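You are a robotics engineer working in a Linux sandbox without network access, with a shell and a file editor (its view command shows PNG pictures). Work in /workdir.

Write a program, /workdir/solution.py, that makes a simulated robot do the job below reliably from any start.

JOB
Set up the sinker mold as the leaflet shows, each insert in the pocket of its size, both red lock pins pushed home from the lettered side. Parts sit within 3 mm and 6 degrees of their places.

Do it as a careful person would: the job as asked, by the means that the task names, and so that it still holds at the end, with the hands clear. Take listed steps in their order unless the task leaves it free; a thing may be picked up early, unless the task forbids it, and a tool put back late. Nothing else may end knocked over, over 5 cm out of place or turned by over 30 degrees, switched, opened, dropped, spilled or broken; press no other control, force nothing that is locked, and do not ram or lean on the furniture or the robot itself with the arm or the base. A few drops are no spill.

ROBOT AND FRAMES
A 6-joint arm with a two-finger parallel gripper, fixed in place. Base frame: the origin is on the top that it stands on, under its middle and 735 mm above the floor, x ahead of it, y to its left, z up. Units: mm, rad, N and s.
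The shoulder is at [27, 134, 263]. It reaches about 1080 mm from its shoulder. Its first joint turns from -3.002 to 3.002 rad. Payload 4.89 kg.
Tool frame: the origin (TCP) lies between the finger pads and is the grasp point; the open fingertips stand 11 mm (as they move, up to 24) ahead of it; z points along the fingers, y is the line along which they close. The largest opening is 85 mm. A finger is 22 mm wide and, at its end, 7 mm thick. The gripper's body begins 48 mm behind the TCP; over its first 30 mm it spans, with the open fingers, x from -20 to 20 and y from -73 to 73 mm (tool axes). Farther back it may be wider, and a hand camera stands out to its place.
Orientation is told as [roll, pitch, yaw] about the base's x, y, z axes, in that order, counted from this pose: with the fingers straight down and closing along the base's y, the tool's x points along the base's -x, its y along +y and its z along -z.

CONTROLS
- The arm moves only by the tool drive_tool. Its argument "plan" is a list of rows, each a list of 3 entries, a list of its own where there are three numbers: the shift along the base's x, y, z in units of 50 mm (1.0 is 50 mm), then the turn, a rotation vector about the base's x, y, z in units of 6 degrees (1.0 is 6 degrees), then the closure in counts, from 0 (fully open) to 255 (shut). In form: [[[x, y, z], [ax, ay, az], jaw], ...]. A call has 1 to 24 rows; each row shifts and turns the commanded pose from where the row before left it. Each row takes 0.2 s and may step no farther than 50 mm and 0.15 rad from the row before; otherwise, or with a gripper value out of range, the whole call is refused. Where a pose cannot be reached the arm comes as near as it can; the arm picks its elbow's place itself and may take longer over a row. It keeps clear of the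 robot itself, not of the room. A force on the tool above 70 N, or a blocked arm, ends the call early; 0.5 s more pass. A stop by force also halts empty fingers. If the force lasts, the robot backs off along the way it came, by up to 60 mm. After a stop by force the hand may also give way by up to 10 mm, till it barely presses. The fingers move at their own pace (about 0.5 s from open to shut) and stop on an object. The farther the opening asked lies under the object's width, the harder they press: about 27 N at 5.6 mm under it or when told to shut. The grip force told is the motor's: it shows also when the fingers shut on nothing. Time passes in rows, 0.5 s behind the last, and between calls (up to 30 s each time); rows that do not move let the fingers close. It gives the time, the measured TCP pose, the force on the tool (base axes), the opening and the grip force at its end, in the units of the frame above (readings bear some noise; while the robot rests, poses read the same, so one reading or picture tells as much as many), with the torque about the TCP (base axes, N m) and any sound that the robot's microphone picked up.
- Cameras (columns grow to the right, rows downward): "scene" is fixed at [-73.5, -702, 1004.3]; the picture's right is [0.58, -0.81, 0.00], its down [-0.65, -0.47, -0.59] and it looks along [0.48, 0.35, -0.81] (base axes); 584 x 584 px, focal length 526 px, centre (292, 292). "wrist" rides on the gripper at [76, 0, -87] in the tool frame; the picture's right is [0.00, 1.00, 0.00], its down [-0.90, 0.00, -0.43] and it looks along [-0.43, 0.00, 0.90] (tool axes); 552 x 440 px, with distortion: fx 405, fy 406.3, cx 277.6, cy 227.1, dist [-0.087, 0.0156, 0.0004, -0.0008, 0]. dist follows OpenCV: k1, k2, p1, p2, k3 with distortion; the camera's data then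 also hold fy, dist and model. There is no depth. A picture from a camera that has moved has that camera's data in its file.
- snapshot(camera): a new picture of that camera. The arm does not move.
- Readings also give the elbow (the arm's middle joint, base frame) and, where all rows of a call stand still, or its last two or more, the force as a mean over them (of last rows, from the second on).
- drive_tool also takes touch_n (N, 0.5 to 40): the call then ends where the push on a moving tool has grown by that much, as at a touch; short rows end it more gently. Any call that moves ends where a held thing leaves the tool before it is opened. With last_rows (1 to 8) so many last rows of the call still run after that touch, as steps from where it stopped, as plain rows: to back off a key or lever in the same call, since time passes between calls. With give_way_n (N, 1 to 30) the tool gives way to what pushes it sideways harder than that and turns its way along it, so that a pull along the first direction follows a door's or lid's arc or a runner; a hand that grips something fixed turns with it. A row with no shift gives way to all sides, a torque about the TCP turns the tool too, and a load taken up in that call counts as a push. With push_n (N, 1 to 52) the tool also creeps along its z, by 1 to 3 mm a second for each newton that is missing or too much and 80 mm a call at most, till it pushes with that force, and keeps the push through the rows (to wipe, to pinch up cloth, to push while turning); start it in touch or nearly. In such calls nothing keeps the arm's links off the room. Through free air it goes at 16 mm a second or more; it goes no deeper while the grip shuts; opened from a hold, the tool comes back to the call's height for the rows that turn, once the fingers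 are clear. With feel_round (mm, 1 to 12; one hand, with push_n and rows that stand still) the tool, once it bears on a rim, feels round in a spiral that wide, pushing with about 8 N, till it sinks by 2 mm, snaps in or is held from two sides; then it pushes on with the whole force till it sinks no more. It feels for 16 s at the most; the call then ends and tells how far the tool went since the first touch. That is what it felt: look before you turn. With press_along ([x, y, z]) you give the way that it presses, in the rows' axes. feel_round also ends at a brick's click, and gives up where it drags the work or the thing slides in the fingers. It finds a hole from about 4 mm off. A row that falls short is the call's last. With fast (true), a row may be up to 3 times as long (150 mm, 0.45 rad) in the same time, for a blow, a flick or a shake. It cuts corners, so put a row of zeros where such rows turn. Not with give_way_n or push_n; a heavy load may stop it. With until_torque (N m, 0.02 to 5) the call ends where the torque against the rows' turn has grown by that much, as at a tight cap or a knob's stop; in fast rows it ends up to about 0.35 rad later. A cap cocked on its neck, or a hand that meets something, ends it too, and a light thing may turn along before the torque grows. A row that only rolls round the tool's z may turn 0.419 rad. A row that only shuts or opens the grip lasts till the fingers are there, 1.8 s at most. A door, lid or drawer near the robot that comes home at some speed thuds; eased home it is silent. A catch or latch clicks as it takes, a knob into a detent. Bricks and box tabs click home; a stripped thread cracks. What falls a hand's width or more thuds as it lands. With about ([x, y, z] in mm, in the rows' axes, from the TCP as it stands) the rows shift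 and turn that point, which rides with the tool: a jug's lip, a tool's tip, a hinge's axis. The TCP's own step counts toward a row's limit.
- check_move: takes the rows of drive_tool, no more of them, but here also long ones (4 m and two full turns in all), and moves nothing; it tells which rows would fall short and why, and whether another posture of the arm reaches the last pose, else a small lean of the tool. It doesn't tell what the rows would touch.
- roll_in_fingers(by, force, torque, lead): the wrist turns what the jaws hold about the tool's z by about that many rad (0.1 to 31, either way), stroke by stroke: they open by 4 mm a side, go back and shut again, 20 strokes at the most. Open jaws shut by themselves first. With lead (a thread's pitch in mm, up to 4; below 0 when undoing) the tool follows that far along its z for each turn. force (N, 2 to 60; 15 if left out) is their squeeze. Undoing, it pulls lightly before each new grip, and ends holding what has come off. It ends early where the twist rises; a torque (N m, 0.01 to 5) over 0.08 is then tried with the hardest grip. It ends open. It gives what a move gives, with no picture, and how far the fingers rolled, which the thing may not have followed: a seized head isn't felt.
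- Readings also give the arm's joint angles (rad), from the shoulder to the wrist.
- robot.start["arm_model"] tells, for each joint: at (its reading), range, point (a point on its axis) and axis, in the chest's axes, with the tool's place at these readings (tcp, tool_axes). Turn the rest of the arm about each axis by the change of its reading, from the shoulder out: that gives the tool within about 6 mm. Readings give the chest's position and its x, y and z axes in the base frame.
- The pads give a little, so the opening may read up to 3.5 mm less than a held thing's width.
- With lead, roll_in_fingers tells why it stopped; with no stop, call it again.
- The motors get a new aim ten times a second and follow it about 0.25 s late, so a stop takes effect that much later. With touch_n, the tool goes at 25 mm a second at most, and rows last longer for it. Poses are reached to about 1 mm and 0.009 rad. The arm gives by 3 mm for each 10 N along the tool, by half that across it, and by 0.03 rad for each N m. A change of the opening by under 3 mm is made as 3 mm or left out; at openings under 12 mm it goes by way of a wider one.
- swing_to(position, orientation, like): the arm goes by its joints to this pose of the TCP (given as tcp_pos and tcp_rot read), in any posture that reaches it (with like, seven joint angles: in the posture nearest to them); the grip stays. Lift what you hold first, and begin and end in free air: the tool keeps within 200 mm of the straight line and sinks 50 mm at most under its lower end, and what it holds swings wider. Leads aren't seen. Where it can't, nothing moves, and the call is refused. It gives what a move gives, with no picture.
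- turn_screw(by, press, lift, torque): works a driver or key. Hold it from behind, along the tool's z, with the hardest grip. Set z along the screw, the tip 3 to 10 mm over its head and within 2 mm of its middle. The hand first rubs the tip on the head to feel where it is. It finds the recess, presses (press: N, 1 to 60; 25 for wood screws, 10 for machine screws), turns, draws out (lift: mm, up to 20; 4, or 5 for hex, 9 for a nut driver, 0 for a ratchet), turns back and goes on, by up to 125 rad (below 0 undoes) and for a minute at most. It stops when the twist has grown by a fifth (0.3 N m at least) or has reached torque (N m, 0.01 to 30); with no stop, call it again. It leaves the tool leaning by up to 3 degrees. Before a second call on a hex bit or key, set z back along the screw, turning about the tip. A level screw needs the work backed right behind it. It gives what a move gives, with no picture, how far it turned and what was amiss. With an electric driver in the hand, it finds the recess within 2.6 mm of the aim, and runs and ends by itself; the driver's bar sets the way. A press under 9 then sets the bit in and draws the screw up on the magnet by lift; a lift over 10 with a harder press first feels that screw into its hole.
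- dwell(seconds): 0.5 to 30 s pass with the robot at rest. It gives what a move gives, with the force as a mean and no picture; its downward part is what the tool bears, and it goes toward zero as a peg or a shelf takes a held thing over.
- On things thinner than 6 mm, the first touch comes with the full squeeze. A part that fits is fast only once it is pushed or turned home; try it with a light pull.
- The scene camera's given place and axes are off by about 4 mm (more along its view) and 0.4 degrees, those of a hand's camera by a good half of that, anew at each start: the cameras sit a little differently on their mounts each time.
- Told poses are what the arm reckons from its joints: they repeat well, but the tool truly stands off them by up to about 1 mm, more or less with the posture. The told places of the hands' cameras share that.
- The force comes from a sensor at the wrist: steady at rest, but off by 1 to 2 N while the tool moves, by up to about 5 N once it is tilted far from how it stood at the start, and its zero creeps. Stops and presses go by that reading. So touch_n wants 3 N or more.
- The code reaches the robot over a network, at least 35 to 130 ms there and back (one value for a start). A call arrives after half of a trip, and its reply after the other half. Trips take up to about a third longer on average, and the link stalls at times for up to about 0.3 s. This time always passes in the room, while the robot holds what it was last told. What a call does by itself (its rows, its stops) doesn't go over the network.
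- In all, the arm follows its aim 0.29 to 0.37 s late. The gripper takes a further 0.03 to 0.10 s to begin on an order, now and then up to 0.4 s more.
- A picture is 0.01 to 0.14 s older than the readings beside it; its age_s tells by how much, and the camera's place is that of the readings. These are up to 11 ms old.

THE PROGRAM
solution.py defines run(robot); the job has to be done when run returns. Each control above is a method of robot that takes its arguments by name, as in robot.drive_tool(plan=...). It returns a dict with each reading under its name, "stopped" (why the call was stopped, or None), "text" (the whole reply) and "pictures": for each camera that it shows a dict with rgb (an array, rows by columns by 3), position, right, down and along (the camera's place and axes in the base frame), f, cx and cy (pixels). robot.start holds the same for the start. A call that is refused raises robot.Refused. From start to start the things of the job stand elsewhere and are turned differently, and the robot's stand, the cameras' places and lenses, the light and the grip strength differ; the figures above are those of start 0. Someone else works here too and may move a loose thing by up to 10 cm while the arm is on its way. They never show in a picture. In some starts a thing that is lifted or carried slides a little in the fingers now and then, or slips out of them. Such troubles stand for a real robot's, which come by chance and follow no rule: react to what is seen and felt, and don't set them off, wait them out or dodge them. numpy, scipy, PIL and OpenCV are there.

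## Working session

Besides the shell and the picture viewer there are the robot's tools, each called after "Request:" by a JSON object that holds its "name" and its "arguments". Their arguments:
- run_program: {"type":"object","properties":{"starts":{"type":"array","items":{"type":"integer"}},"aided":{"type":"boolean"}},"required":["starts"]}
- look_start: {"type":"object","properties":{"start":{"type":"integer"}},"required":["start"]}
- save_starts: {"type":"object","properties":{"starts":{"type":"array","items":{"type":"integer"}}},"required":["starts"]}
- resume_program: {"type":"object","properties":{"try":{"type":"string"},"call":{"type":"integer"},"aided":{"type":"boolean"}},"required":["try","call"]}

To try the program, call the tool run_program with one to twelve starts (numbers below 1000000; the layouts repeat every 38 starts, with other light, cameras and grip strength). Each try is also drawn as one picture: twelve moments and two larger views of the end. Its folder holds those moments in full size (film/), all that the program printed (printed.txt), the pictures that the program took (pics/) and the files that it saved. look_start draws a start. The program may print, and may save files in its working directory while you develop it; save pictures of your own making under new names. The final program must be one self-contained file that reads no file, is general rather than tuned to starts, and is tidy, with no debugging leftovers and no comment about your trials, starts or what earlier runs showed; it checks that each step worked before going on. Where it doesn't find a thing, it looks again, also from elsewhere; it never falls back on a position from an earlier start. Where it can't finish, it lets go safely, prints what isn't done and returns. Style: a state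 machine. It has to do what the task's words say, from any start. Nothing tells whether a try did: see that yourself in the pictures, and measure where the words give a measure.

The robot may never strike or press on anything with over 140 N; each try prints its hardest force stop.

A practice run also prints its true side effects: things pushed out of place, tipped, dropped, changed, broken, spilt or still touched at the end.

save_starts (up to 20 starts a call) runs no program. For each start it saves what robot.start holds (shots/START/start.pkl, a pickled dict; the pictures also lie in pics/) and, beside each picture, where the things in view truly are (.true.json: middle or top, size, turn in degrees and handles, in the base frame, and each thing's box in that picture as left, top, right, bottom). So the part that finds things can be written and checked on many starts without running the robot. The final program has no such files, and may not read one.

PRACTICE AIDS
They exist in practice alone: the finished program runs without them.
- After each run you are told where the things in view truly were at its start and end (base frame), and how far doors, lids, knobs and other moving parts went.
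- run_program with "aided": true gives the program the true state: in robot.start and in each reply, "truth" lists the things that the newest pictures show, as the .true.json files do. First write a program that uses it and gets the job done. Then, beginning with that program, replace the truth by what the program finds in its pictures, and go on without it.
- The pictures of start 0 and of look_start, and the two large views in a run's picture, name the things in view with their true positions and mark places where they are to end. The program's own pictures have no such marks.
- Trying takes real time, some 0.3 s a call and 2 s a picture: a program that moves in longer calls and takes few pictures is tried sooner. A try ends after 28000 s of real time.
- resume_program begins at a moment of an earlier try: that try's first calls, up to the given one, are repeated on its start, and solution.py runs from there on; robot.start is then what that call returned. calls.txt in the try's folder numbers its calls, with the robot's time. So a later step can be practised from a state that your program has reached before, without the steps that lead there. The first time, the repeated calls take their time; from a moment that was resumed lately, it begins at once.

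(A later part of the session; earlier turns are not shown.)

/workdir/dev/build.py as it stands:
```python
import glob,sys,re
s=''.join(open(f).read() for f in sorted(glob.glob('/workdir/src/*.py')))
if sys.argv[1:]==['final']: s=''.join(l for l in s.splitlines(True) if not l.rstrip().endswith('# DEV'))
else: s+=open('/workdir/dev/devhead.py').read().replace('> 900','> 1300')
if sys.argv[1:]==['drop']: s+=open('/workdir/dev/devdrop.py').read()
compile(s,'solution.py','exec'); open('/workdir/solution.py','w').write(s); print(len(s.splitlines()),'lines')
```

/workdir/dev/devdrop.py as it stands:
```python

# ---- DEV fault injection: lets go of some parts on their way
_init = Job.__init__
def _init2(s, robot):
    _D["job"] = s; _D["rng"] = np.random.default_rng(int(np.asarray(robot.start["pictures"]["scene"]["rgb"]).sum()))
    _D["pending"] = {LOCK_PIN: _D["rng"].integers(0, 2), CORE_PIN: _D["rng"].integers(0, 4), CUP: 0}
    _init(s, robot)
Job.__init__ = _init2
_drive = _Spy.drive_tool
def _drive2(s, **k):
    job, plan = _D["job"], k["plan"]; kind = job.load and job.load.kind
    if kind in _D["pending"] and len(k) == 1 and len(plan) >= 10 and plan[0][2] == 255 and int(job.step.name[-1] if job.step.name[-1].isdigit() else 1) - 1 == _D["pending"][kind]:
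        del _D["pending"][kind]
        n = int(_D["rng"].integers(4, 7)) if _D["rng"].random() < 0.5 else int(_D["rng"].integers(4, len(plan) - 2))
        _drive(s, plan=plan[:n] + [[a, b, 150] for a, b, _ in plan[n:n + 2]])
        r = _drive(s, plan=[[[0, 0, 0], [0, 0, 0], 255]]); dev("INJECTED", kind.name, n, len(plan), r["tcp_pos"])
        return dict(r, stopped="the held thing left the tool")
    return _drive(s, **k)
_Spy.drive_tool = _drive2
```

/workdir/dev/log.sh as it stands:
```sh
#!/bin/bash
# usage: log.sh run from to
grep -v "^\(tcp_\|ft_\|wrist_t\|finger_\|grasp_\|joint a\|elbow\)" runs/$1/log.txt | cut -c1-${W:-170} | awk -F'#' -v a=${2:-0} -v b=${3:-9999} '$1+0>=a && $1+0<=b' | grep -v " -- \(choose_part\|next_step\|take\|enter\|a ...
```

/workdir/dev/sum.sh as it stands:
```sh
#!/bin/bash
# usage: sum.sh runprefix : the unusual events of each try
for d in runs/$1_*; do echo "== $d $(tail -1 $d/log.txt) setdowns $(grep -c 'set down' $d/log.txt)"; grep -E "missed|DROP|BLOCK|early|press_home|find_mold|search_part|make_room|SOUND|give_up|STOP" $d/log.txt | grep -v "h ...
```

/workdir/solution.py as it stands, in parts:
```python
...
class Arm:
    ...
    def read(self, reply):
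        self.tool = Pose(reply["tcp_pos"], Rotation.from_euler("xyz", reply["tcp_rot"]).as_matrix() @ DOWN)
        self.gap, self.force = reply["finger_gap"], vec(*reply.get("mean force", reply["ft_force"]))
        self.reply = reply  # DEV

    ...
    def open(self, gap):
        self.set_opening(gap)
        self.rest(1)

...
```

Request:
{"name": "run_program", "arguments": {"starts": [2040,1016,104,3014,3021,3031,3001,3002,3003,3004], "aided": true}}

```text
start 2040: the program ran to its end; ended at 559 s after 283 calls; force stops 0; side effects: none; picture: runs/033_start2040/film.png
truly, at the start (base frame, mm): quarter ounce insert middle [580.0, -420.0, 30.0], turned 93.0 degrees; half ounce insert middle [353.0, -176.0, 30.0], turned 91.0 degrees; one ounce insert middle [263.0, -346.0, 30.0], turned -21.0 degrees; two ounce insert middle [642.0, -497.0, 16.0], turned 4.0 degrees; sprue plate middle [485.0, -227.0, 28.0], turned 0.0 degrees; lock pin middle [295.0, -235.0, 27.0], turned 0.0 degrees; lock pin middle [695.0, -235.0, 27.0], turned 0.0 degrees; core pin middle [675.0, -386.0, 45.0], turned 0.0 degrees; core pin middle [729.0, -387.0, 45.0], turned 0.0 degrees; core pin middle [675.0, -326.0, 45.0], turned 0.0 degrees; core pin middle [730.0, -326.0, 45.0], turned 0.0 degrees; pouring cup middle [143.0, -315.0, 15.0], turned 37.0 degrees; mold leaflet middle [485.0, -37.0, 133.0], turned 0.0 degrees
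truly, at the end (base frame, mm): sprue plate middle [496.0, -347.0, 66.0], turned 0.0 degrees; lock pin middle [401.0, -358.0, 75.0], turned 0.0 degrees; lock pin middle [590.0, -358.0, 75.0], turned 0.0 degrees; core pin middle [476.0, -347.0, 65.0], turned -15.0 degrees; core pin middle [556.0, -347.0, 65.0], turned 164.0 degrees; core pin middle [436.0, -347.0, 65.0], turned 76.0 degrees; core pin middle [516.0, -347.0, 65.0], turned -16.0 degrees; pouring cup middle [497.0, -346.0, 77.0], turned 81.0 degrees; mold leaflet middle [484.0, -35.0, 133.0], turned 0.0 degrees
The mold is set up.

start 1016: the program ran to its end; ended at 554 s after 275 calls; force stops 0; side effects: none; picture: runs/033_start1016/film.png
truly, at the start (base frame, mm): quarter ounce insert middle [350.0, -285.0, 30.0], turned -148.0 degrees; half ounce insert middle [150.0, -399.0, 18.0], turned 68.0 degrees; one ounce insert middle [215.0, -447.0, 30.0], turned -175.0 degrees; two ounce insert middle [277.0, -430.0, 30.0], turned 21.0 degrees; sprue plate middle [435.0, -227.0, 28.0], turned 0.0 degrees; lock pin middle [245.0, -235.0, 27.0], turned 0.0 degrees; lock pin middle [645.0, -235.0, 27.0], turned 0.0 degrees; core pin middle [625.0, -386.0, 45.0], turned 0.0 degrees; core pin middle [679.0, -387.0, 45.0], turned 0.0 degrees; core pin middle [625.0, -326.0, 45.0], turned 0.0 degrees; core pin middle [680.0, -326.0, 45.0], turned 0.0 degrees; pouring cup middle [443.0, -132.0, 18.0], turned -87.0 degrees; mold leaflet middle [421.0, -22.0, 133.0], turned 0.0 degrees
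truly, at the end (base frame, mm): sprue plate middle [444.0, -347.0, 66.0], turned 0.0 degrees; lock pin middle [350.0, -359.0, 75.0], turned 0.0 degrees; lock pin middle [538.0, -359.0, 75.0], turned -1.0 degrees; core pin middle [423.0, -347.0, 65.0], turned -15.0 degrees; core pin middle [504.0, -347.0, 65.0], turned 165.0 degrees; core pin middle [383.0, -347.0, 65.0], turned 76.0 degrees; core pin middle [463.0, -347.0, 65.0], turned -15.0 degrees; pouring cup middle [444.0, -347.0, 77.0], turned 179.0 degrees; mold leaflet middle [421.0, -22.0, 133.0], turned 0.0 degrees
The mold is set up.

start 104: the program ran to its end; ended at 568 s after 263 calls; force stops 0; side effects: none; picture: runs/033_start104/film.png
truly, at the start (base frame, mm): quarter ounce insert middle [350.0, -285.0, 30.0], turned -148.0 degrees; half ounce insert middle [150.0, -399.0, 18.0], turned 68.0 degrees; one ounce insert middle [215.0, -447.0, 30.0], turned -175.0 degrees; two ounce insert middle [277.0, -430.0, 30.0], turned 21.0 degrees; sprue plate middle [435.0, -227.0, 28.0], turned 0.0 degrees; lock pin middle [245.0, -235.0, 27.0], turned 0.0 degrees; lock pin middle [645.0, -235.0, 27.0], turned 0.0 degrees; core pin middle [625.0, -386.0, 45.0], turned 0.0 degrees; core pin middle [679.0, -387.0, 45.0], turned 0.0 degrees; core pin middle [625.0, -326.0, 45.0], turned 0.0 degrees; core pin middle [680.0, -326.0, 45.0], turned 0.0 degrees; pouring cup middle [443.0, -132.0, 18.0], turned -87.0 degrees; mold leaflet middle [421.0, -22.0, 133.0], turned 0.0 degrees
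truly, at the end (base frame, mm): sprue plate middle [446.0, -347.0, 66.0], turned 0.0 degrees; lock pin middle [351.0, -359.0, 75.0], turned 0.0 degrees; lock pin middle [539.0, -358.0, 75.0], turned 0.0 degrees; core pin middle [425.0, -347.0, 65.0], turned -15.0 degrees; core pin middle [506.0, -347.0, 65.0], turned 165.0 degrees; core pin middle [385.0, -347.0, 65.0], turned 76.0 degrees; core pin middle [465.0, -346.0, 65.0], turned -15.0 degrees; pouring cup middle [446.0, -347.0, 77.0], turned -145.0 degrees; mold leaflet middle [424.0, -23.0, 133.0], turned 0.0 degrees
The mold is set up.

start 3014: the program ran to its end; ended at 679 s after 320 calls; force stops 0; side effects: none; picture: runs/033_start3014/film.png
truly, at the start (base frame, mm): quarter ounce insert middle [420.0, -181.0, 30.0], turned 96.0 degrees; half ounce insert middle [126.0, -370.0, 18.0], turned 12.0 degrees; one ounce insert middle [278.0, -388.0, 30.0], turned 135.0 degrees; two ounce insert middle [470.0, -414.0, 30.0], turned 34.0 degrees; sprue plate middle [435.0, -227.0, 28.0], turned 0.0 degrees; lock pin middle [245.0, -235.0, 27.0], turned 0.0 degrees; lock pin middle [645.0, -235.0, 27.0], turned 0.0 degrees; core pin middle [625.0, -386.0, 45.0], turned 0.0 degrees; core pin middle [679.0, -387.0, 45.0], turned 0.0 degrees; core pin middle [625.0, -326.0, 45.0], turned 0.0 degrees; core pin middle [680.0, -326.0, 45.0], turned 0.0 degrees; pouring cup middle [149.0, -484.0, 11.0], turned 158.0 degrees; mold leaflet middle [429.0, -36.0, 133.0], turned -4.0 degrees
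truly, at the end (base frame, mm): sprue plate middle [446.0, -347.0, 66.0], turned 0.0 degrees; lock pin middle [352.0, -358.0, 75.0], turned 2.0 degrees; lock pin middle [539.0, -359.0, 75.0], turned 0.0 degrees; core pin middle [385.0, -347.0, 65.0], turned -105.0 degrees; core pin middle [425.0, -347.0, 65.0], turned -15.0 degrees; core pin middle [506.0, -348.0, 65.0], turned 130.0 degrees; core pin middle [465.0, -347.0, 65.0], turned -15.0 degrees; pouring cup middle [445.0, -347.0, 77.0], turned -61.0 degrees; mold leaflet middle [430.0, -38.0, 133.0], turned -3.0 degrees
The sprue plate has shifted in the fingers.
The lock pin has shifted in the fingers.
The core pin slipped out of the fingers.
The pouring cup slipped out of the fingers.
The mold is set up.

start 3021: the program ran to its end; ended at 453 s after 218 calls; force stops 0; side effects: none; picture: runs/033_start3021/film.png
truly, at the start (base frame, mm): quarter ounce insert middle [610.0, 103.0, 30.0], turned 163.0 degrees; half ounce insert middle [295.0, -11.0, 30.0], turned 156.0 degrees; one ounce insert middle [368.0, -21.0, 30.0], turned -70.0 degrees; two ounce insert middle [535.0, -81.0, 18.0], turned 168.0 degrees; sprue plate middle [433.0, 182.0, 28.0], turned 45.0 degrees; lock pin middle [304.0, 43.0, 27.0], turned 45.0 degrees; lock pin middle [587.0, 326.0, 27.0], turned 45.0 degrees; core pin middle [680.0, 204.0, 45.0], turned 45.0 degrees; core pin middle [719.0, 242.0, 45.0], turned 45.0 degrees; core pin middle [637.0, 247.0, 45.0], turned 45.0 degrees; core pin middle [676.0, 286.0, 45.0], turned 45.0 degrees; pouring cup middle [310.0, -133.0, 11.0], turned 141.0 degrees; mold leaflet middle [309.0, 335.0, 133.0], turned 43.0 degrees; mold parts board middle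 [500.0, 129.0, 21.0], turned 45.0 degrees; mold block middle [525.0, 105.0, 50.0], turned 45.0 degrees
truly, at the end (base frame, mm): sprue plate middle [524.0, 105.0, 66.0], turned 45.0 degrees; lock pin middle [466.0, 30.0, 75.0], turned 45.0 degrees; lock pin middle [598.0, 163.0, 75.0], turned 44.0 degrees; core pin middle [509.0, 91.0, 65.0], turned 30.0 degrees; core pin middle [567.0, 147.0, 65.0], turned -151.0 degrees; core pin middle [481.0, 62.0, 65.0], turned 120.0 degrees; core pin middle [538.0, 119.0, 65.0], turned 30.0 degrees; pouring cup middle [524.0, 104.0, 77.0], turned 92.0 degrees; mold leaflet middle [309.0, 335.0, 133.0], turned 43.0 degrees
The mold is set up.

start 3031: the program ran to its end; ended at 635 s after 324 calls; force stops 0; side effects: none; picture: runs/033_start3031/film.png
truly, at the start (base frame, mm): quarter ounce insert middle [530.0, -432.0, 10.0], turned 2.0 degrees; half ounce insert middle [337.0, -182.0, 30.0], turned -94.0 degrees; one ounce insert middle [304.0, -384.0, 30.0], turned 177.0 degrees; two ounce insert middle [440.0, -366.0, 30.0], turned 26.0 degrees; sprue plate middle [485.0, -177.0, 28.0], turned 0.0 degrees; lock pin middle [295.0, -185.0, 27.0], turned 0.0 degrees; lock pin middle [695.0, -185.0, 27.0], turned 0.0 degrees; core pin middle [675.0, -336.0, 45.0], turned 0.0 degrees; core pin middle [729.0, -337.0, 45.0], turned 0.0 degrees; core pin middle [675.0, -276.0, 45.0], turned 0.0 degrees; core pin middle [730.0, -276.0, 45.0], turned 0.0 degrees; pouring cup middle [180.0, -306.0, 11.0], turned 94.0 degrees; mold block middle [495.0, -297.0, 50.0], turned 0.0 degrees; mold parts board middle [495.0, -262.0, 21.0], turned 0.0 degrees; mold leaflet middle [477.0, 4.0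, 133.0], turned 2.0 degrees
truly, at the end (base frame, mm): sprue plate middle [496.0, -297.0, 66.0], turned 0.0 degrees; lock pin middle [402.0, -308.0, 75.0], turned 0.0 degrees; lock pin middle [590.0, -308.0, 75.0], turned 0.0 degrees; core pin middle [476.0, -296.0, 65.0], turned -15.0 degrees; core pin middle [556.0, -296.0, 65.0], turned 165.0 degrees; core pin middle [437.0, -297.0, 65.0], turned 76.0 degrees; core pin middle [516.0, -297.0, 65.0], turned -15.0 degrees; pouring cup middle [497.0, -297.0, 77.0], turned 47.0 degrees; mold leaflet middle [476.0, 2.0, 133.0], turned 2.0 degrees
The mold is set up.

start 3001: the program ran to its end; ended at 561 s after 288 calls; force stops 0; side effects: none; picture: runs/033_start3001/film.png
truly, at the start (base frame, mm): quarter ounce insert middle [377.0, -280.0, 30.0], turned 89.0 degrees; half ounce insert middle [290.0, -469.0, 18.0], turned -5.0 degrees; one ounce insert middle [376.0, -418.0, 30.0], turned -4.0 degrees; two ounce insert middle [280.0, -417.0, 30.0], turned -178.0 degrees; sprue plate middle [435.0, -227.0, 28.0], turned 0.0 degrees; lock pin middle [245.0, -235.0, 27.0], turned 0.0 degrees; lock pin middle [645.0, -235.0, 27.0], turned 0.0 degrees; core pin middle [625.0, -386.0, 45.0], turned 0.0 degrees; core pin middle [679.0, -387.0, 45.0], turned 0.0 degrees; core pin middle [625.0, -326.0, 45.0], turned 0.0 degrees; core pin middle [680.0, -326.0, 45.0], turned 0.0 degrees; pouring cup middle [139.0, -338.0, 15.0], turned -59.0 degrees; mold leaflet middle [466.0, -27.0, 133.0], turned 1.0 degrees
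truly, at the end (base frame, mm): sprue plate middle [444.0, -347.0, 66.0], turned 0.0 degrees; lock pin middle [350.0, -358.0, 75.0], turned 0.0 degrees; lock pin middle [538.0, -359.0, 75.0], turned -1.0 degrees; core pin middle [424.0, -347.0, 65.0], turned -15.0 degrees; core pin middle [503.0, -348.0, 65.0], turned 165.0 degrees; core pin middle [384.0, -347.0, 65.0], turned 75.0 degrees; core pin middle [464.0, -348.0, 65.0], turned -17.0 degrees; pouring cup middle [444.0, -347.0, 77.0], turned -42.0 degrees; mold leaflet middle [468.0, -25.0, 133.0], turned 1.0 degrees
The mold is set up.

start 3002: the program ran to its end; ended at 947 s after 450 calls; force stops 0; side effects: none; picture: runs/033_start3002/film.png
truly, at the start (base frame, mm): quarter ounce insert middle [78.0, -406.0, 18.0], turned 25.0 degrees; half ounce insert middle [333.0, -416.0, 30.0], turned 63.0 degrees; one ounce insert middle [94.0, -358.0, 18.0], turned 2.0 degrees; two ounce insert middle [231.0, -473.0, 18.0], turned -90.0 degrees; sprue plate middle [385.0, -227.0, 28.0], turned 0.0 degrees; lock pin middle [195.0, -235.0, 27.0], turned 0.0 degrees; lock pin middle [595.0, -235.0, 27.0], turned 0.0 degrees; core pin middle [575.0, -386.0, 45.0], turned 0.0 degrees; core pin middle [629.0, -387.0, 45.0], turned 0.0 degrees; core pin middle [575.0, -326.0, 45.0], turned 0.0 degrees; core pin middle [630.0, -326.0, 45.0], turned 0.0 degrees; pouring cup middle [171.0, -429.0, 27.0], turned 157.0 degrees
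truly, at the end (base frame, mm): sprue plate middle [396.0, -347.0, 66.0], turned 0.0 degrees; lock pin middle [302.0, -358.0, 75.0], turned 1.0 degrees; lock pin middle [490.0, -359.0, 75.0], turned 0.0 degrees; core pin middle [375.0, -347.0, 65.0], turned -15.0 degrees; core pin middle [456.0, -347.0, 65.0], turned 165.0 degrees; core pin middle [336.0, -347.0, 65.0], turned 76.0 degrees; core pin middle [416.0, -347.0, 65.0], turned -30.0 degrees; pouring cup middle [396.0, -347.0, 77.0], turned -145.0 degrees; mold leaflet middle [402.0, -38.0, 133.0], turned 3.0 degrees
The 1/4 oz insert slipped out of the fingers.
The 1/4 oz insert slipped out of the fingers.
The 2 oz insert slipped out of the fingers.
The pouring cup slipped out of the fingers.
The mold is set up.

start 3003: the program ran to its end; ended at 482 s after 237 calls; force stops 0; side effects: none; picture: runs/033_start3003/film.png
truly, at the start (base frame, mm): quarter ounce insert middle [314.0, -327.0, 30.0], turned -87.0 degrees; half ounce insert middle [353.0, -469.0, 18.0], turned -47.0 degrees; one ounce insert middle [496.0, -433.0, 30.0], turned 142.0 degrees; two ounce insert middle [186.0, -436.0, 18.0], turned 66.0 degrees; sprue plate middle [485.0, -227.0, 28.0], turned 0.0 degrees; lock pin middle [295.0, -235.0, 27.0], turned 0.0 degrees; lock pin middle [695.0, -235.0, 27.0], turned 0.0 degrees; core pin middle [675.0, -386.0, 45.0], turned 0.0 degrees; core pin middle [729.0, -387.0, 45.0], turned 0.0 degrees; core pin middle [675.0, -326.0, 45.0], turned 0.0 degrees; core pin middle [730.0, -326.0, 45.0], turned 0.0 degrees; pouring cup middle [491.0, -173.0, 27.0], turned 57.0 degrees; mold leaflet middle [489.0, -25.0, 133.0], turned 0.0 degrees; mold block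 middle [495.0, -347.0, 50.0], turned 0.0 degrees; mold parts board middle [495.0, -312.0, 21.0], turned 0.0 degrees
truly, at the end (base frame, mm): two ounce insert middle [556.0, -347.0, 42.0], turned -70.0 degrees; sprue plate middle [495.0, -347.0, 66.0], turned 0.0 degrees; lock pin middle [401.0, -360.0, 75.0], turned 1.0 degrees; lock pin middle [589.0, -359.0, 75.0], turned 0.0 degrees; core pin middle [475.0, -348.0, 65.0], turned -14.0 degrees; core pin middle [555.0, -347.0, 65.0], turned 164.0 degrees; core pin middle [435.0, -347.0, 65.0], turned 77.0 degrees; core pin middle [515.0, -347.0, 65.0], turned -14.0 degrees; pouring cup middle [495.0, -348.0, 77.0], turned 12.0 degrees; mold leaflet middle [490.0, -26.0, 133.0], turned 0.0 degrees
The mold is set up.

start 3004: the program ran to its end; ended at 652 s after 296 calls; force stops 0; side effects: none; picture: runs/033_start3004/film.png
truly, at the start (base frame, mm): quarter ounce insert middle [206.0, -482.0, 18.0], turned -112.0 degrees; half ounce insert middle [463.0, -406.0, 30.0], turned -8.0 degrees; one ounce insert middle [126.0, -393.0, 14.0], turned -86.0 degrees; two ounce insert middle [364.0, -475.0, 18.0], turned 103.0 degrees; sprue plate middle [435.0, -227.0, 28.0], turned 0.0 degrees; lock pin middle [245.0, -235.0, 27.0], turned 0.0 degrees; lock pin middle [645.0, -235.0, 27.0], turned 0.0 degrees; core pin middle [625.0, -386.0, 45.0], turned 0.0 degrees; core pin middle [679.0, -387.0, 45.0], turned 0.0 degrees; core pin middle [625.0, -326.0, 45.0], turned 0.0 degrees; core pin middle [680.0, -326.0, 45.0], turned 0.0 degrees; pouring cup middle [305.0, -469.0, 15.0], turned -10.0 degrees; mold leaflet middle [430.0, -28.0, 133.0], turned 1.0 degrees
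truly, at the end (base frame, mm): sprue plate middle [445.0, -347.0, 66.0], turned 0.0 degrees; lock pin middle [351.0, -358.0, 75.0], turned 0.0 degrees; lock pin middle [539.0, -358.0, 75.0], turned 0.0 degrees; core pin middle [425.0, -346.0, 65.0], turned -14.0 degrees; core pin middle [506.0, -346.0, 65.0], turned 165.0 degrees; core pin middle [385.0, -347.0, 65.0], turned 75.0 degrees; core pin middle [465.0, -347.0, 65.0], turned -28.0 degrees; pouring cup middle [446.0, -347.0, 77.0], turned 20.0 degrees; mold leaflet middle [428.0, -28.0, 133.0], turned 1.0 degrees
The 1/2 oz insert slipped out of the fingers.
The 1 oz insert slipped out of the fingers.
The 1 oz insert slipped out of the fingers.
The mold is set up.
```

```bash
cd /workdir; bash dev/sum.sh 033 | cut -c1-125
```

```text
== runs/033_start1016 554#275 end; cpu 80.06 setdowns 2
== runs/033_start104 568#263 end; cpu 98.61 setdowns 2
448#210 missed 39.10 [-0.39 -0.1   9.21]
== runs/033_start2040 559#283 end; cpu 67.90 setdowns 1
440#221 entered core pin 4 35.70 [ 0.13 -0.11 35.16]
459#233 entered core pin 4 33.80 [ 0.28  0.87 34.07]
== runs/033_start3001 561#288 end; cpu 64.75 setdowns 0
194#98 entered 2 oz insert 8.00 [0.44 0.39 8.22]
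247#128 entered sprue plate 27.00 [ 0.01 -0.47 26.91]
274#144 entered sprue plate 27.00 [ 0.13 -0.89 26.76]
294#156 entered sprue plate 27.20 [-0.51  0.26 27.56]
== runs/033_start3002 947#450 end; cpu 146.75 setdowns 7
82#34 DROPPED
83#35 -- search_part
251#91 DROPPED
252#92 -- search_part
401#164 -- search_part
574#255 DROPPED
585#261 -- search_part
869#411 DROPPED
870#412 -- search_part
510#223 entered 2 oz insert 4.10 [-1.24 -0.38  4.07]
== runs/033_start3003 482#237 end; cpu 64.18 setdowns 0
70#29 -- search_part
== runs/033_start3004 652#296 end; cpu 89.43 setdowns 1
68#29 -- search_part
125#57 DROPPED
127#58 -- search_part
193#85 DROPPED
194#86 -- search_part
237#100 DROPPED
238#101 -- search_part
443#197 entered lock pin 2 24.90 [ 0.29 -0.1  24.6 ]
== runs/033_start3014 679#320 end; cpu 101.77 setdowns 3
295#151 SOUND ['heard: thud']
295#151 DROPPED
297#152 -- search_part
388#198 -- search_part
560#268 DROPPED
562#269 -- search_part
== runs/033_start3021 453#218 end; cpu 64.02 setdowns 1
== runs/033_start3031 635#324 end; cpu 78.50 setdowns 3
217#106 entered 2 oz insert 17.00 [-0.18  0.14 16.86]
470#242 entered core pin 4 35.40 [ 0.07 -0.3  35.36]
489#254 entered core pin 4 34.90 [ 0.59  1.07 35.18]
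```

```bash
cd /workdir && W=130 bash dev/log.sh 033_start3001 170 330 | grep -v "mold mold\|recognise\| grip \|target" ; echo; W=130 bash dev/log.sh 033_start2040 420 480 | grep -v "recognise\| grip \|target"; echo;  W=130 bash dev/log.sh 033_start3031 450 510 | grep -v "recognise\| grip \|target"
```

```text
173#85 push False 5.30 21.50 [-0.19  0.27 -0.53]
175#86 sideways [-0.23  0.24 -0.  ] [-0.06 -0.24  5.04]
177#87 wiggled 7.40 [ 1.31  2.57 -1.23]
180#89 push False 13.00 21.50 [ 0.11  0.17 -0.93]
181#90 sideways [ 0.61  1.47 -0.  ] [ 0.08 -0.05 12.85]
184#91 wiggled 13.30 [-0.69  0.77  4.37]
186#93 push False 13.40 21.50 [-0.09 -0.03 -0.53]
188#94 sideways [-0.47 -0.19 -0.  ] [ 0.23 -0.08 12.75]
190#95 wiggled 13.50 [1.91 1.77 3.77]
192#97 push False 13.50 21.50 [ 0.11 -0.03  1.37]
194#98 sideways [0.05 0.03 0.  ] [ 0.23  0.02 13.35]
194#98 entered 2 oz insert 8.00 [0.44 0.39 8.22]
198#101   load 0.95 0.95 [ 0.    0.03 -0.21] [-0.1   0.03 -0.  ] T[-0.2  0.9  0.3] t0
208#105 push False 13.40 21.50 [ 2.07 -0.79 -0.6 ]
209#106 sideways [ 2.1  -0.55  0.  ] [ 0.48  0.31 13.23]
211#107 wiggled 15.20 [-0.13  0.01  0.3 ]
215#109 push False 22.00 21.50 [-0.43  0.61  0.6 ]
215#109 entered 2 oz insert -0.50 [ 0.46  0.94 -0.24]
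215#109 -- release
218#112 seated? 2 oz insert 0.93 139 [-0.26 -0.22 -0.43] 0.52
227#117 held 43.90 [ 0.16 -0.64 -0.15] [-0.01  0.77  0.87] [0. 0. 1.]
230#119   load 0.93 0.93 [ 1.12  0.03 -0.17] [0.02 0.2  0.  ] T[0.1 0.5 0.9] t0
239#123 push False 4.90 31.50 [-0.19  0.09  0.41]
240#124 sideways [-0.48 -0.14 -0.  ] [0.33 0.16 4.73]
243#125 wiggled 5.00 [ 2.41 -0.61  4.31]
246#127 push False 5.00 31.50 [ 0.51 -0.41  0.91]
247#128 sideways [ 0.97 -0.47  0.  ] [-0.17  0.35  4.53]
247#128 entered sprue plate 27.00 [ 0.01 -0.47 26.91]
250#131   load 0.93 0.93 [0.02 0.01 0.01] [ 0.01 -0.02  0.  ] T[1.1 0.8 0.4] t0
259#135 push False 3.70 31.50 [-0.77  0.14  0.14]
260#136 sideways [-0.64  0.17 -0.  ] [ 0.21 -0.08  3.7 ]
263#137 wiggled 4.40 [0.23 3.34 3.04]
266#139 push False 4.40 31.50 [-0.17  0.24  0.34]
267#140 sideways [ 0.02  1.23 -0.  ] [-0.2   0.11  4.  ]
270#141 wiggled 4.60 [0.83 3.04 2.84]
272#143 push False 4.60 31.50 [0.03 0.14 0.34]
274#144 sideways [-0.22 -0.06 -0.  ] [ 0.1  -0.18  4.6 ]
274#144 entered sprue plate 27.00 [ 0.13 -0.89 26.76]
277#147   load 0.94 0.94 [ 0.01 -0.01 -0.02] [0.02 0.06 0.  ] T[0.7 0.6 1. ] t0
286#151 push False 4.80 31.50 [0.51 0.04 0.36]
287#152 sideways [0.86 0.08 0.  ] [ 0.49 -0.29  3.96]
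290#153 wiggled 4.80 [3.01 0.14 4.56]
292#155 push False 4.70 31.50 [0.61 0.34 0.06]
294#156 sideways [ 1.15 -0.03  0.  ] [ 0.17 -0.27  4.06]
294#156 entered sprue plate 27.20 [-0.51  0.26 27.56]
297#159   load 0.93 0.93 [0.   0.02 0.  ] [ 0.01 -0.1  -0.  ] T[ 0.3 -0.1  0.9] t0
308#163 push False 30.90 31.50 [-0.21 -0.2   0.49]
308#163 entered sprue plate 0.60 [1.4  0.57 0.25]
308#163 -- release
311#166 seated? sprue plate 0.97 337 [ 0.54 -0.31  0.34] 0.36
322#171 held 15.80 [ 0.19 -0.64 -0.38] [-1.66  0.67 -1.13] [0. 0. 1.]
326#173   load 0.76 0.76 [ 1.91 -0.    0.6 ] [-0.    0.76  0.  ] T[ 0.1 -0.9  0.3] t0
326#173 mold sprue plate 0.92 272 [-0.03 -0.36  0.07] -0.08

424#212   load 0.79 0.79 [ 0.76 -0.   -0.17] [-0.    1.06 -0.  ] T[ 0.1  0.1 -0.8] t2
424#212 mold sprue plate 0.81 174 [ 0.38 -0.05  0.05] -0.04
424#212 mold sprue plate 0.81 173 [0.38 0.01 0.06] -0.09
432#216 push False 3.80 39.50 [ 0.38 -0.05  0.12]
434#217 sideways [0.07 0.11 0.  ] [0.01 0.09 4.14]
436#218 wiggled 3.90 [0.08 0.15 2.72]
439#220 push False 3.80 39.50 [0.08 0.25 0.62]
440#221 sideways [0.02 0.11 0.  ] [0.11 0.19 4.13]
440#221 entered core pin 4 35.70 [ 0.13 -0.11 35.16]
443#224   load 0.86 0.86 [ 0.45 -0.   -0.07] [-0.    0.48  0.  ] T[ 0.6 -0.  -0.5] t1
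443#224 mold sprue plate 0.78 180 [ 0.1  -0.01  0.03] -0.02
443#224 mold sprue plate 0.78 179 [0.1  0.04 0.04] -0.06
452#228 push False 5.80 39.50 [-0.66 -1.41 -0.04]
453#229 sideways [-0.3 -1.  -0. ] [-0.17  0.14  5.55]
456#230 wiggled 6.30 [-0.66 -0.01  2.46]
458#232 push False 5.80 39.50 [ 0.54 -1.21 -0.04]
459#233 sideways [ 0.43 -0.67 -0.  ] [ 0.51 -0.21  5.53]
459#233 entered core pin 4 33.80 [ 0.28  0.87 34.07]
462#236   load 0.81 0.81 [-0.13 -0.    0.09] [ 0.  -0.2 -0. ] T[ 0.4 -0.1 -1.2] t1
462#236 mold sprue plate 0.79 178 [0.34 0.08 0.04] 0.07
462#236 mold sprue plate 0.80 177 [0.35 0.11 0.04] 0.04
471#240 push False 6.10 39.50 [ 0.    0.07 -0.54]
472#241 sideways [ 0.03 -0.04 -0.  ] [-0.24 -0.45  6.14]
475#242 wiggled 7.40 [-0.4   0.27 -0.04]
480#244 push False 39.60 39.50 [-1.6   0.57 -0.34]
480#244 entered core pin 4 -0.10 [-1.07 -0.43 -0.17]
480#244 -- release

454#233   load 0.87 0.87 [ 1.02 -0.    0.05] [-0.    1.05  0.  ] T[-0.3  0.5 -0.2] t2
454#233 mold sprue plate 0.77 181 [0.21 0.31 0.03] -0.12
454#233 mold sprue plate 0.77 179 [0.22 0.34 0.03] -0.15
462#237 push False 4.10 39.50 [0.34 0.39 0.03]
463#238 sideways [-0.02  0.55  0.  ] [-0.03  0.26  4.13]
466#239 wiggled 4.10 [-0.46  0.29  4.93]
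469#241 push False 4.10 39.50 [0.34 0.19 0.43]
470#242 sideways [ 0.14  0.12 -0.  ] [0.27 0.16 4.12]
470#242 entered core pin 4 35.40 [ 0.07 -0.3  35.36]
473#245   load 0.86 0.86 [ 0.22 -0.   -0.08] [-0.    0.21  0.  ] T[ 0.1  1.  -1. ] t0
473#245 mold sprue plate 0.77 187 [ 0.01 -0.08  0.04] -0.03
473#245 mold sprue plate 0.77 188 [ 0.02 -0.05  0.04] -0.06
481#249 push False 4.60 39.50 [-0.31 -0.15  0.99]
482#250 sideways [-0.26  0.05  0.  ] [ 0.42 -0.17  4.43]
485#251 wiggled 4.60 [ 0.59 -0.05  4.39]
488#253 push False 4.60 39.50 [-0.11 -0.15  0.69]
489#254 sideways [-0.29 -0.12  0.  ] [0.32 0.13 4.43]
489#254 entered core pin 4 34.90 [ 0.59  1.07 35.18]
492#257   load 0.87 0.87 [ 0.06 -0.   -0.09] [-0.    0.04  0.  ] T[-0.8  0.6 -0.9] t0
492#257 mold sprue plate 0.77 192 [-0.16 -0.34  0.05] 0.15
492#257 mold sprue plate 0.77 192 [-0.15 -0.32  0.05] 0.13
504#261 push False 39.90 39.50 [-0.26 -0.49  0.53]
504#261 entered core pin 4 -0.40 [-1.62 -0.11 -0.39]
504#261 -- release
506#264 seated? core pin 4 0.99 68 [-0.    0.29 -0.21] 0.38
506#264 -- inspect
```

```bash
cd /workdir && W=150 bash dev/log.sh 033_start104 405 530 | grep -v " mold \|push\|sideways\|wiggled"; echo; W=150 bash dev/log.sh 033_start3014 270 400 | grep -v " mold \|push\|sideways\|wiggled"
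```

```text
421#198 set down [ 0.2  -0.96  0.16]
424#200 target pouring cup
424#200 -- inspect
437#205   recognise pouring cup [ 320.9 -267.4   23.4] tilt 90 yaw 171.6 0.78 T[-0.1  0.6  0.4] t90 (0.75 171)
437#205 grip [ 310.68 -277.9    38.53] [ 0.49  0.51 -0.71] [-0.49 -0.51 -0.71] 39.00 [-10.25  -0.    31.69]
441#207   recognise pouring cup [ 320.9 -267.6   23.2] tilt 91 yaw 50.3 0.79 T[-0.1  0.4  0.2] t90 (0.81 171)
448#210 missed 39.10 [-0.39 -0.1   9.21]
455#214   stock pouring cup [ 321.  -267.8   23.5] tilt 90 yaw -44.7 0.82 T[0.  0.2 0.5] t90
455#214 target pouring cup
455#214 -- inspect
475#220   recognise pouring cup [ 320.9 -267.6   23.5] tilt 90 yaw -44.7 0.77 T[-0.1  0.4  0.5] t90 (0.74 172)
475#220 grip [ 306.76 -281.95   35.41] [ 0.61  0.62 -0.5 ] [0.35 0.35 0.87] 39.00 [ 7.23  0.   36.45]
485#223   recognise pouring cup [ 320.8 -267.7   23.5] tilt 90 yaw -44.4 0.77 T[-0.2  0.3  0.5] t90 (0.77 176)
492#226 held 22.80 [-0.37 -0.02 -0.07] [-2.89  2.1  -0.02] [0. 0. 1.]
492#226 -- set_down
502#230 set down [-0.54 -0.01  0.33]
505#232 target pouring cup
505#232 grip [ 280.91 -346.91   48.72] [-0.  0. -1.] [0.26 0.97 0.  ] 39.00 [-0.    0.   36.88]
507#234   recognise pouring cup [ 280.3 -346.4   26.8] tilt 0 yaw -93.0 0.92 T[ 0.3  0.6 -0.2] t0 (0.92 165)
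513#237 held 22.10 [ 0.36 -0.02 -0.1 ] [-0.78  0.22  1.29] [0. 0. 1.]
518#239   load 0.90 0.90 [-0.47  0.04 -0.04] [ 0.01 -1.   -0.  ] T[-0.6  1.  -0.6] t1
528#243 entered pouring cup -0.60 [ 0.29  0.21 -0.48]
528#243 -- release
530#246 seated? pouring cup 0.80 155 [ 0.22  0.15 -0.96] 1.54
530#246 -- check_mold

281#142 entered lock pin 2 -1.50 [ 0.88  0.12 -1.09]
281#142 -- release
284#145 seated? lock pin 2 0.64 126 [ 0.07  0.61 -0.34] 1.38
284#145 target core pin
284#145 grip [ 626.11 -325.88   78.59] [ 0. -0. -1.] [-0.26  0.96 -0.  ] 29.80 [ 0.   -0.   63.18]
287#147   recognise core pin [ 626.5 -326.4   44.4] tilt 1 yaw 9.1 0.88 T[ 0.5 -0.4 -0.6] t2 (0.88 68)
293#150 held 13.50 [ 0.07 -0.28 -0.3 ] [-1.21 -0.51  0.67] [0. 0. 1.]
295#151 STOP stopped in row 11: the held thing left the tool; the commanded pose is now the measured one
295#151 SOUND ['heard: thud']
295#151 not arrived [140.76  37.6   23.71  -0.    -0.    -0.76] clock: 295.4
295#151 dropped 0.00 stopped in row 11: the held thing left the tool; the commanded pose is now the measured one
295#151 -- after_drop
295#151 DROPPED
297#152 -- search_part
303#155   stock core pin [ 682.4 -323.1   44.4] tilt 0 yaw -1.0 0.90 T[ 1.4  2.9 -0.6] t2
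303#155   stock core pin [ 626.3 -384.6   44.5] tilt 0 yaw 2.1 0.70 T[ 1.3  1.4 -0.5] t2
303#155 target core pin
303#155 grip [ 626.3  -384.54   78.69] [-0. -0. -1.] [ 0.26 -0.96  0.  ] 29.80 [ 0.    0.   63.18]
308#157   recognise core pin [ 625.8 -386.    44.5] tilt 0 yaw 1.0 0.79 T[ 0.8 -0.  -0.5] t2 (0.79 68)
314#160 held 13.50 [-0.16 -0.28  0.3 ] [ 0.15 -0.16  0.43] [0. 0. 1.]
319#162   load 0.84 0.84 [ 0.27 -0.   -0.3 ] [0.   1.02 0.  ] T[ 0.5 -0.1 -0.2] t1
330#166 entered core pin 1 -0.00 [ 0.04 -0.28 -0.17]
330#166 -- release
333#169 seated? core pin 1 0.98 68 [ 0.01 -0.05  0.02] 0.25
333#169 target core pin
333#169 grip [ 679.52 -387.13   78.72] [ 0. -0. -1.] [-0.96 -0.26 -0.  ] 29.80 [ 0.    0.   63.18]
336#171   recognise core pin [ 679.3 -388.3   44.5] tilt 1 yaw -0.9 0.92 T[ 0.3 -0.3 -0.5] t2 (0.92 68)
342#174 held 14.00 [ 0.43 -0.28 -0.42] [0.59 1.12 0.63] [0. 0. 1.]
346#176   load 0.83 0.83 [-0.35 -0.    0.22] [-0.   -0.65 -0.  ] T[ 0.2 -0.8 -0.1] t2
357#180 entered core pin 2 -1.10 [ 0.11 -0.29 -0.53]
357#180 -- release
360#183 seated? core pin 2 0.93 68 [ 0.04 -0.31  0.35] 0.71
360#183 target core pin
360#183 grip [ 682.55 -323.08   78.61] [-0.  0. -1.] [-0.96 -0.26  0.  ] 29.80 [ 0.    0.   63.18]
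363#185   recognise core pin [ 682.1 -325.9   44. ] tilt 0 yaw -3.7 0.77 T[ 1.1  0.1 -1. ] t2 (0.81 68)
369#188 held 14.00 [ 0.49 -0.28  0.32] [-0.07 -0.34  0.74] [0. 0. 1.]
372#190   load 0.91 0.91 [1.01 0.   0.04] [ 0.    1.01 -0.  ] T[ 1.4  0.5 -0.5] t2
385#195 entered core pin 3 -0.60 [ 0.2  -0.41 -0.88]
385#195 -- release
388#198 seated? core pin 3 0.99 68 [-0.07 -0.39 -0.88] 0.42
388#198 -- search_part
396#202   stock core pin [ 556.1 -310.4   17.9] tilt 90 yaw 14.8 0.65 T[ 0.1  0.6 -1.1] t90
396#202 target core pin
396#202 -- inspect
```

```bash
cd /workdir && python dev/build.py final && cp solution.py dev/old/final_c.py && md5sum solution.py && awk 'length>120' solution.py | wc -l && grep -n -i "dev\b\|dev_\|dev(\|truth\|open(\"\|TODO" solution.py; python -m pyflakes solution.py 2>&1 | head; python -c "import ast;ast.parse(open('solution.py').read())"; diff dev/old/final_b.py solution.py | grep -c '^[<>]'
```

```text
1757 lines
b8a1c0b2b0f3f89301d371f638e088e6  solution.py
0
1370:        self.todo, self.visits, self.final_checks = leaflet_steps(), collections.Counter(), 0
1374:    step = property(lambda self: self.todo[0])
1393:        if self.todo:
1394:            print(f"Not done ({self.trouble}): {', '.join(step.name for step in self.todo)}.")
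1429:        if self.trouble or not self.todo:
1482:        return self.choose_part if self.todo else self.check_mold
1600:        helpful = (tool for tool in lying if self.todo and load.kind is self.step.kind
1639:        return self.align if self.load else self.check_seat if self.todo else self.check_mold
1686:        self.done.append(self.todo.pop(0))
1717:                self.todo.append(step)
1738:        if not self.todo or not self.loose and not self.done:
python3.13: No module named pyflakes
140
```

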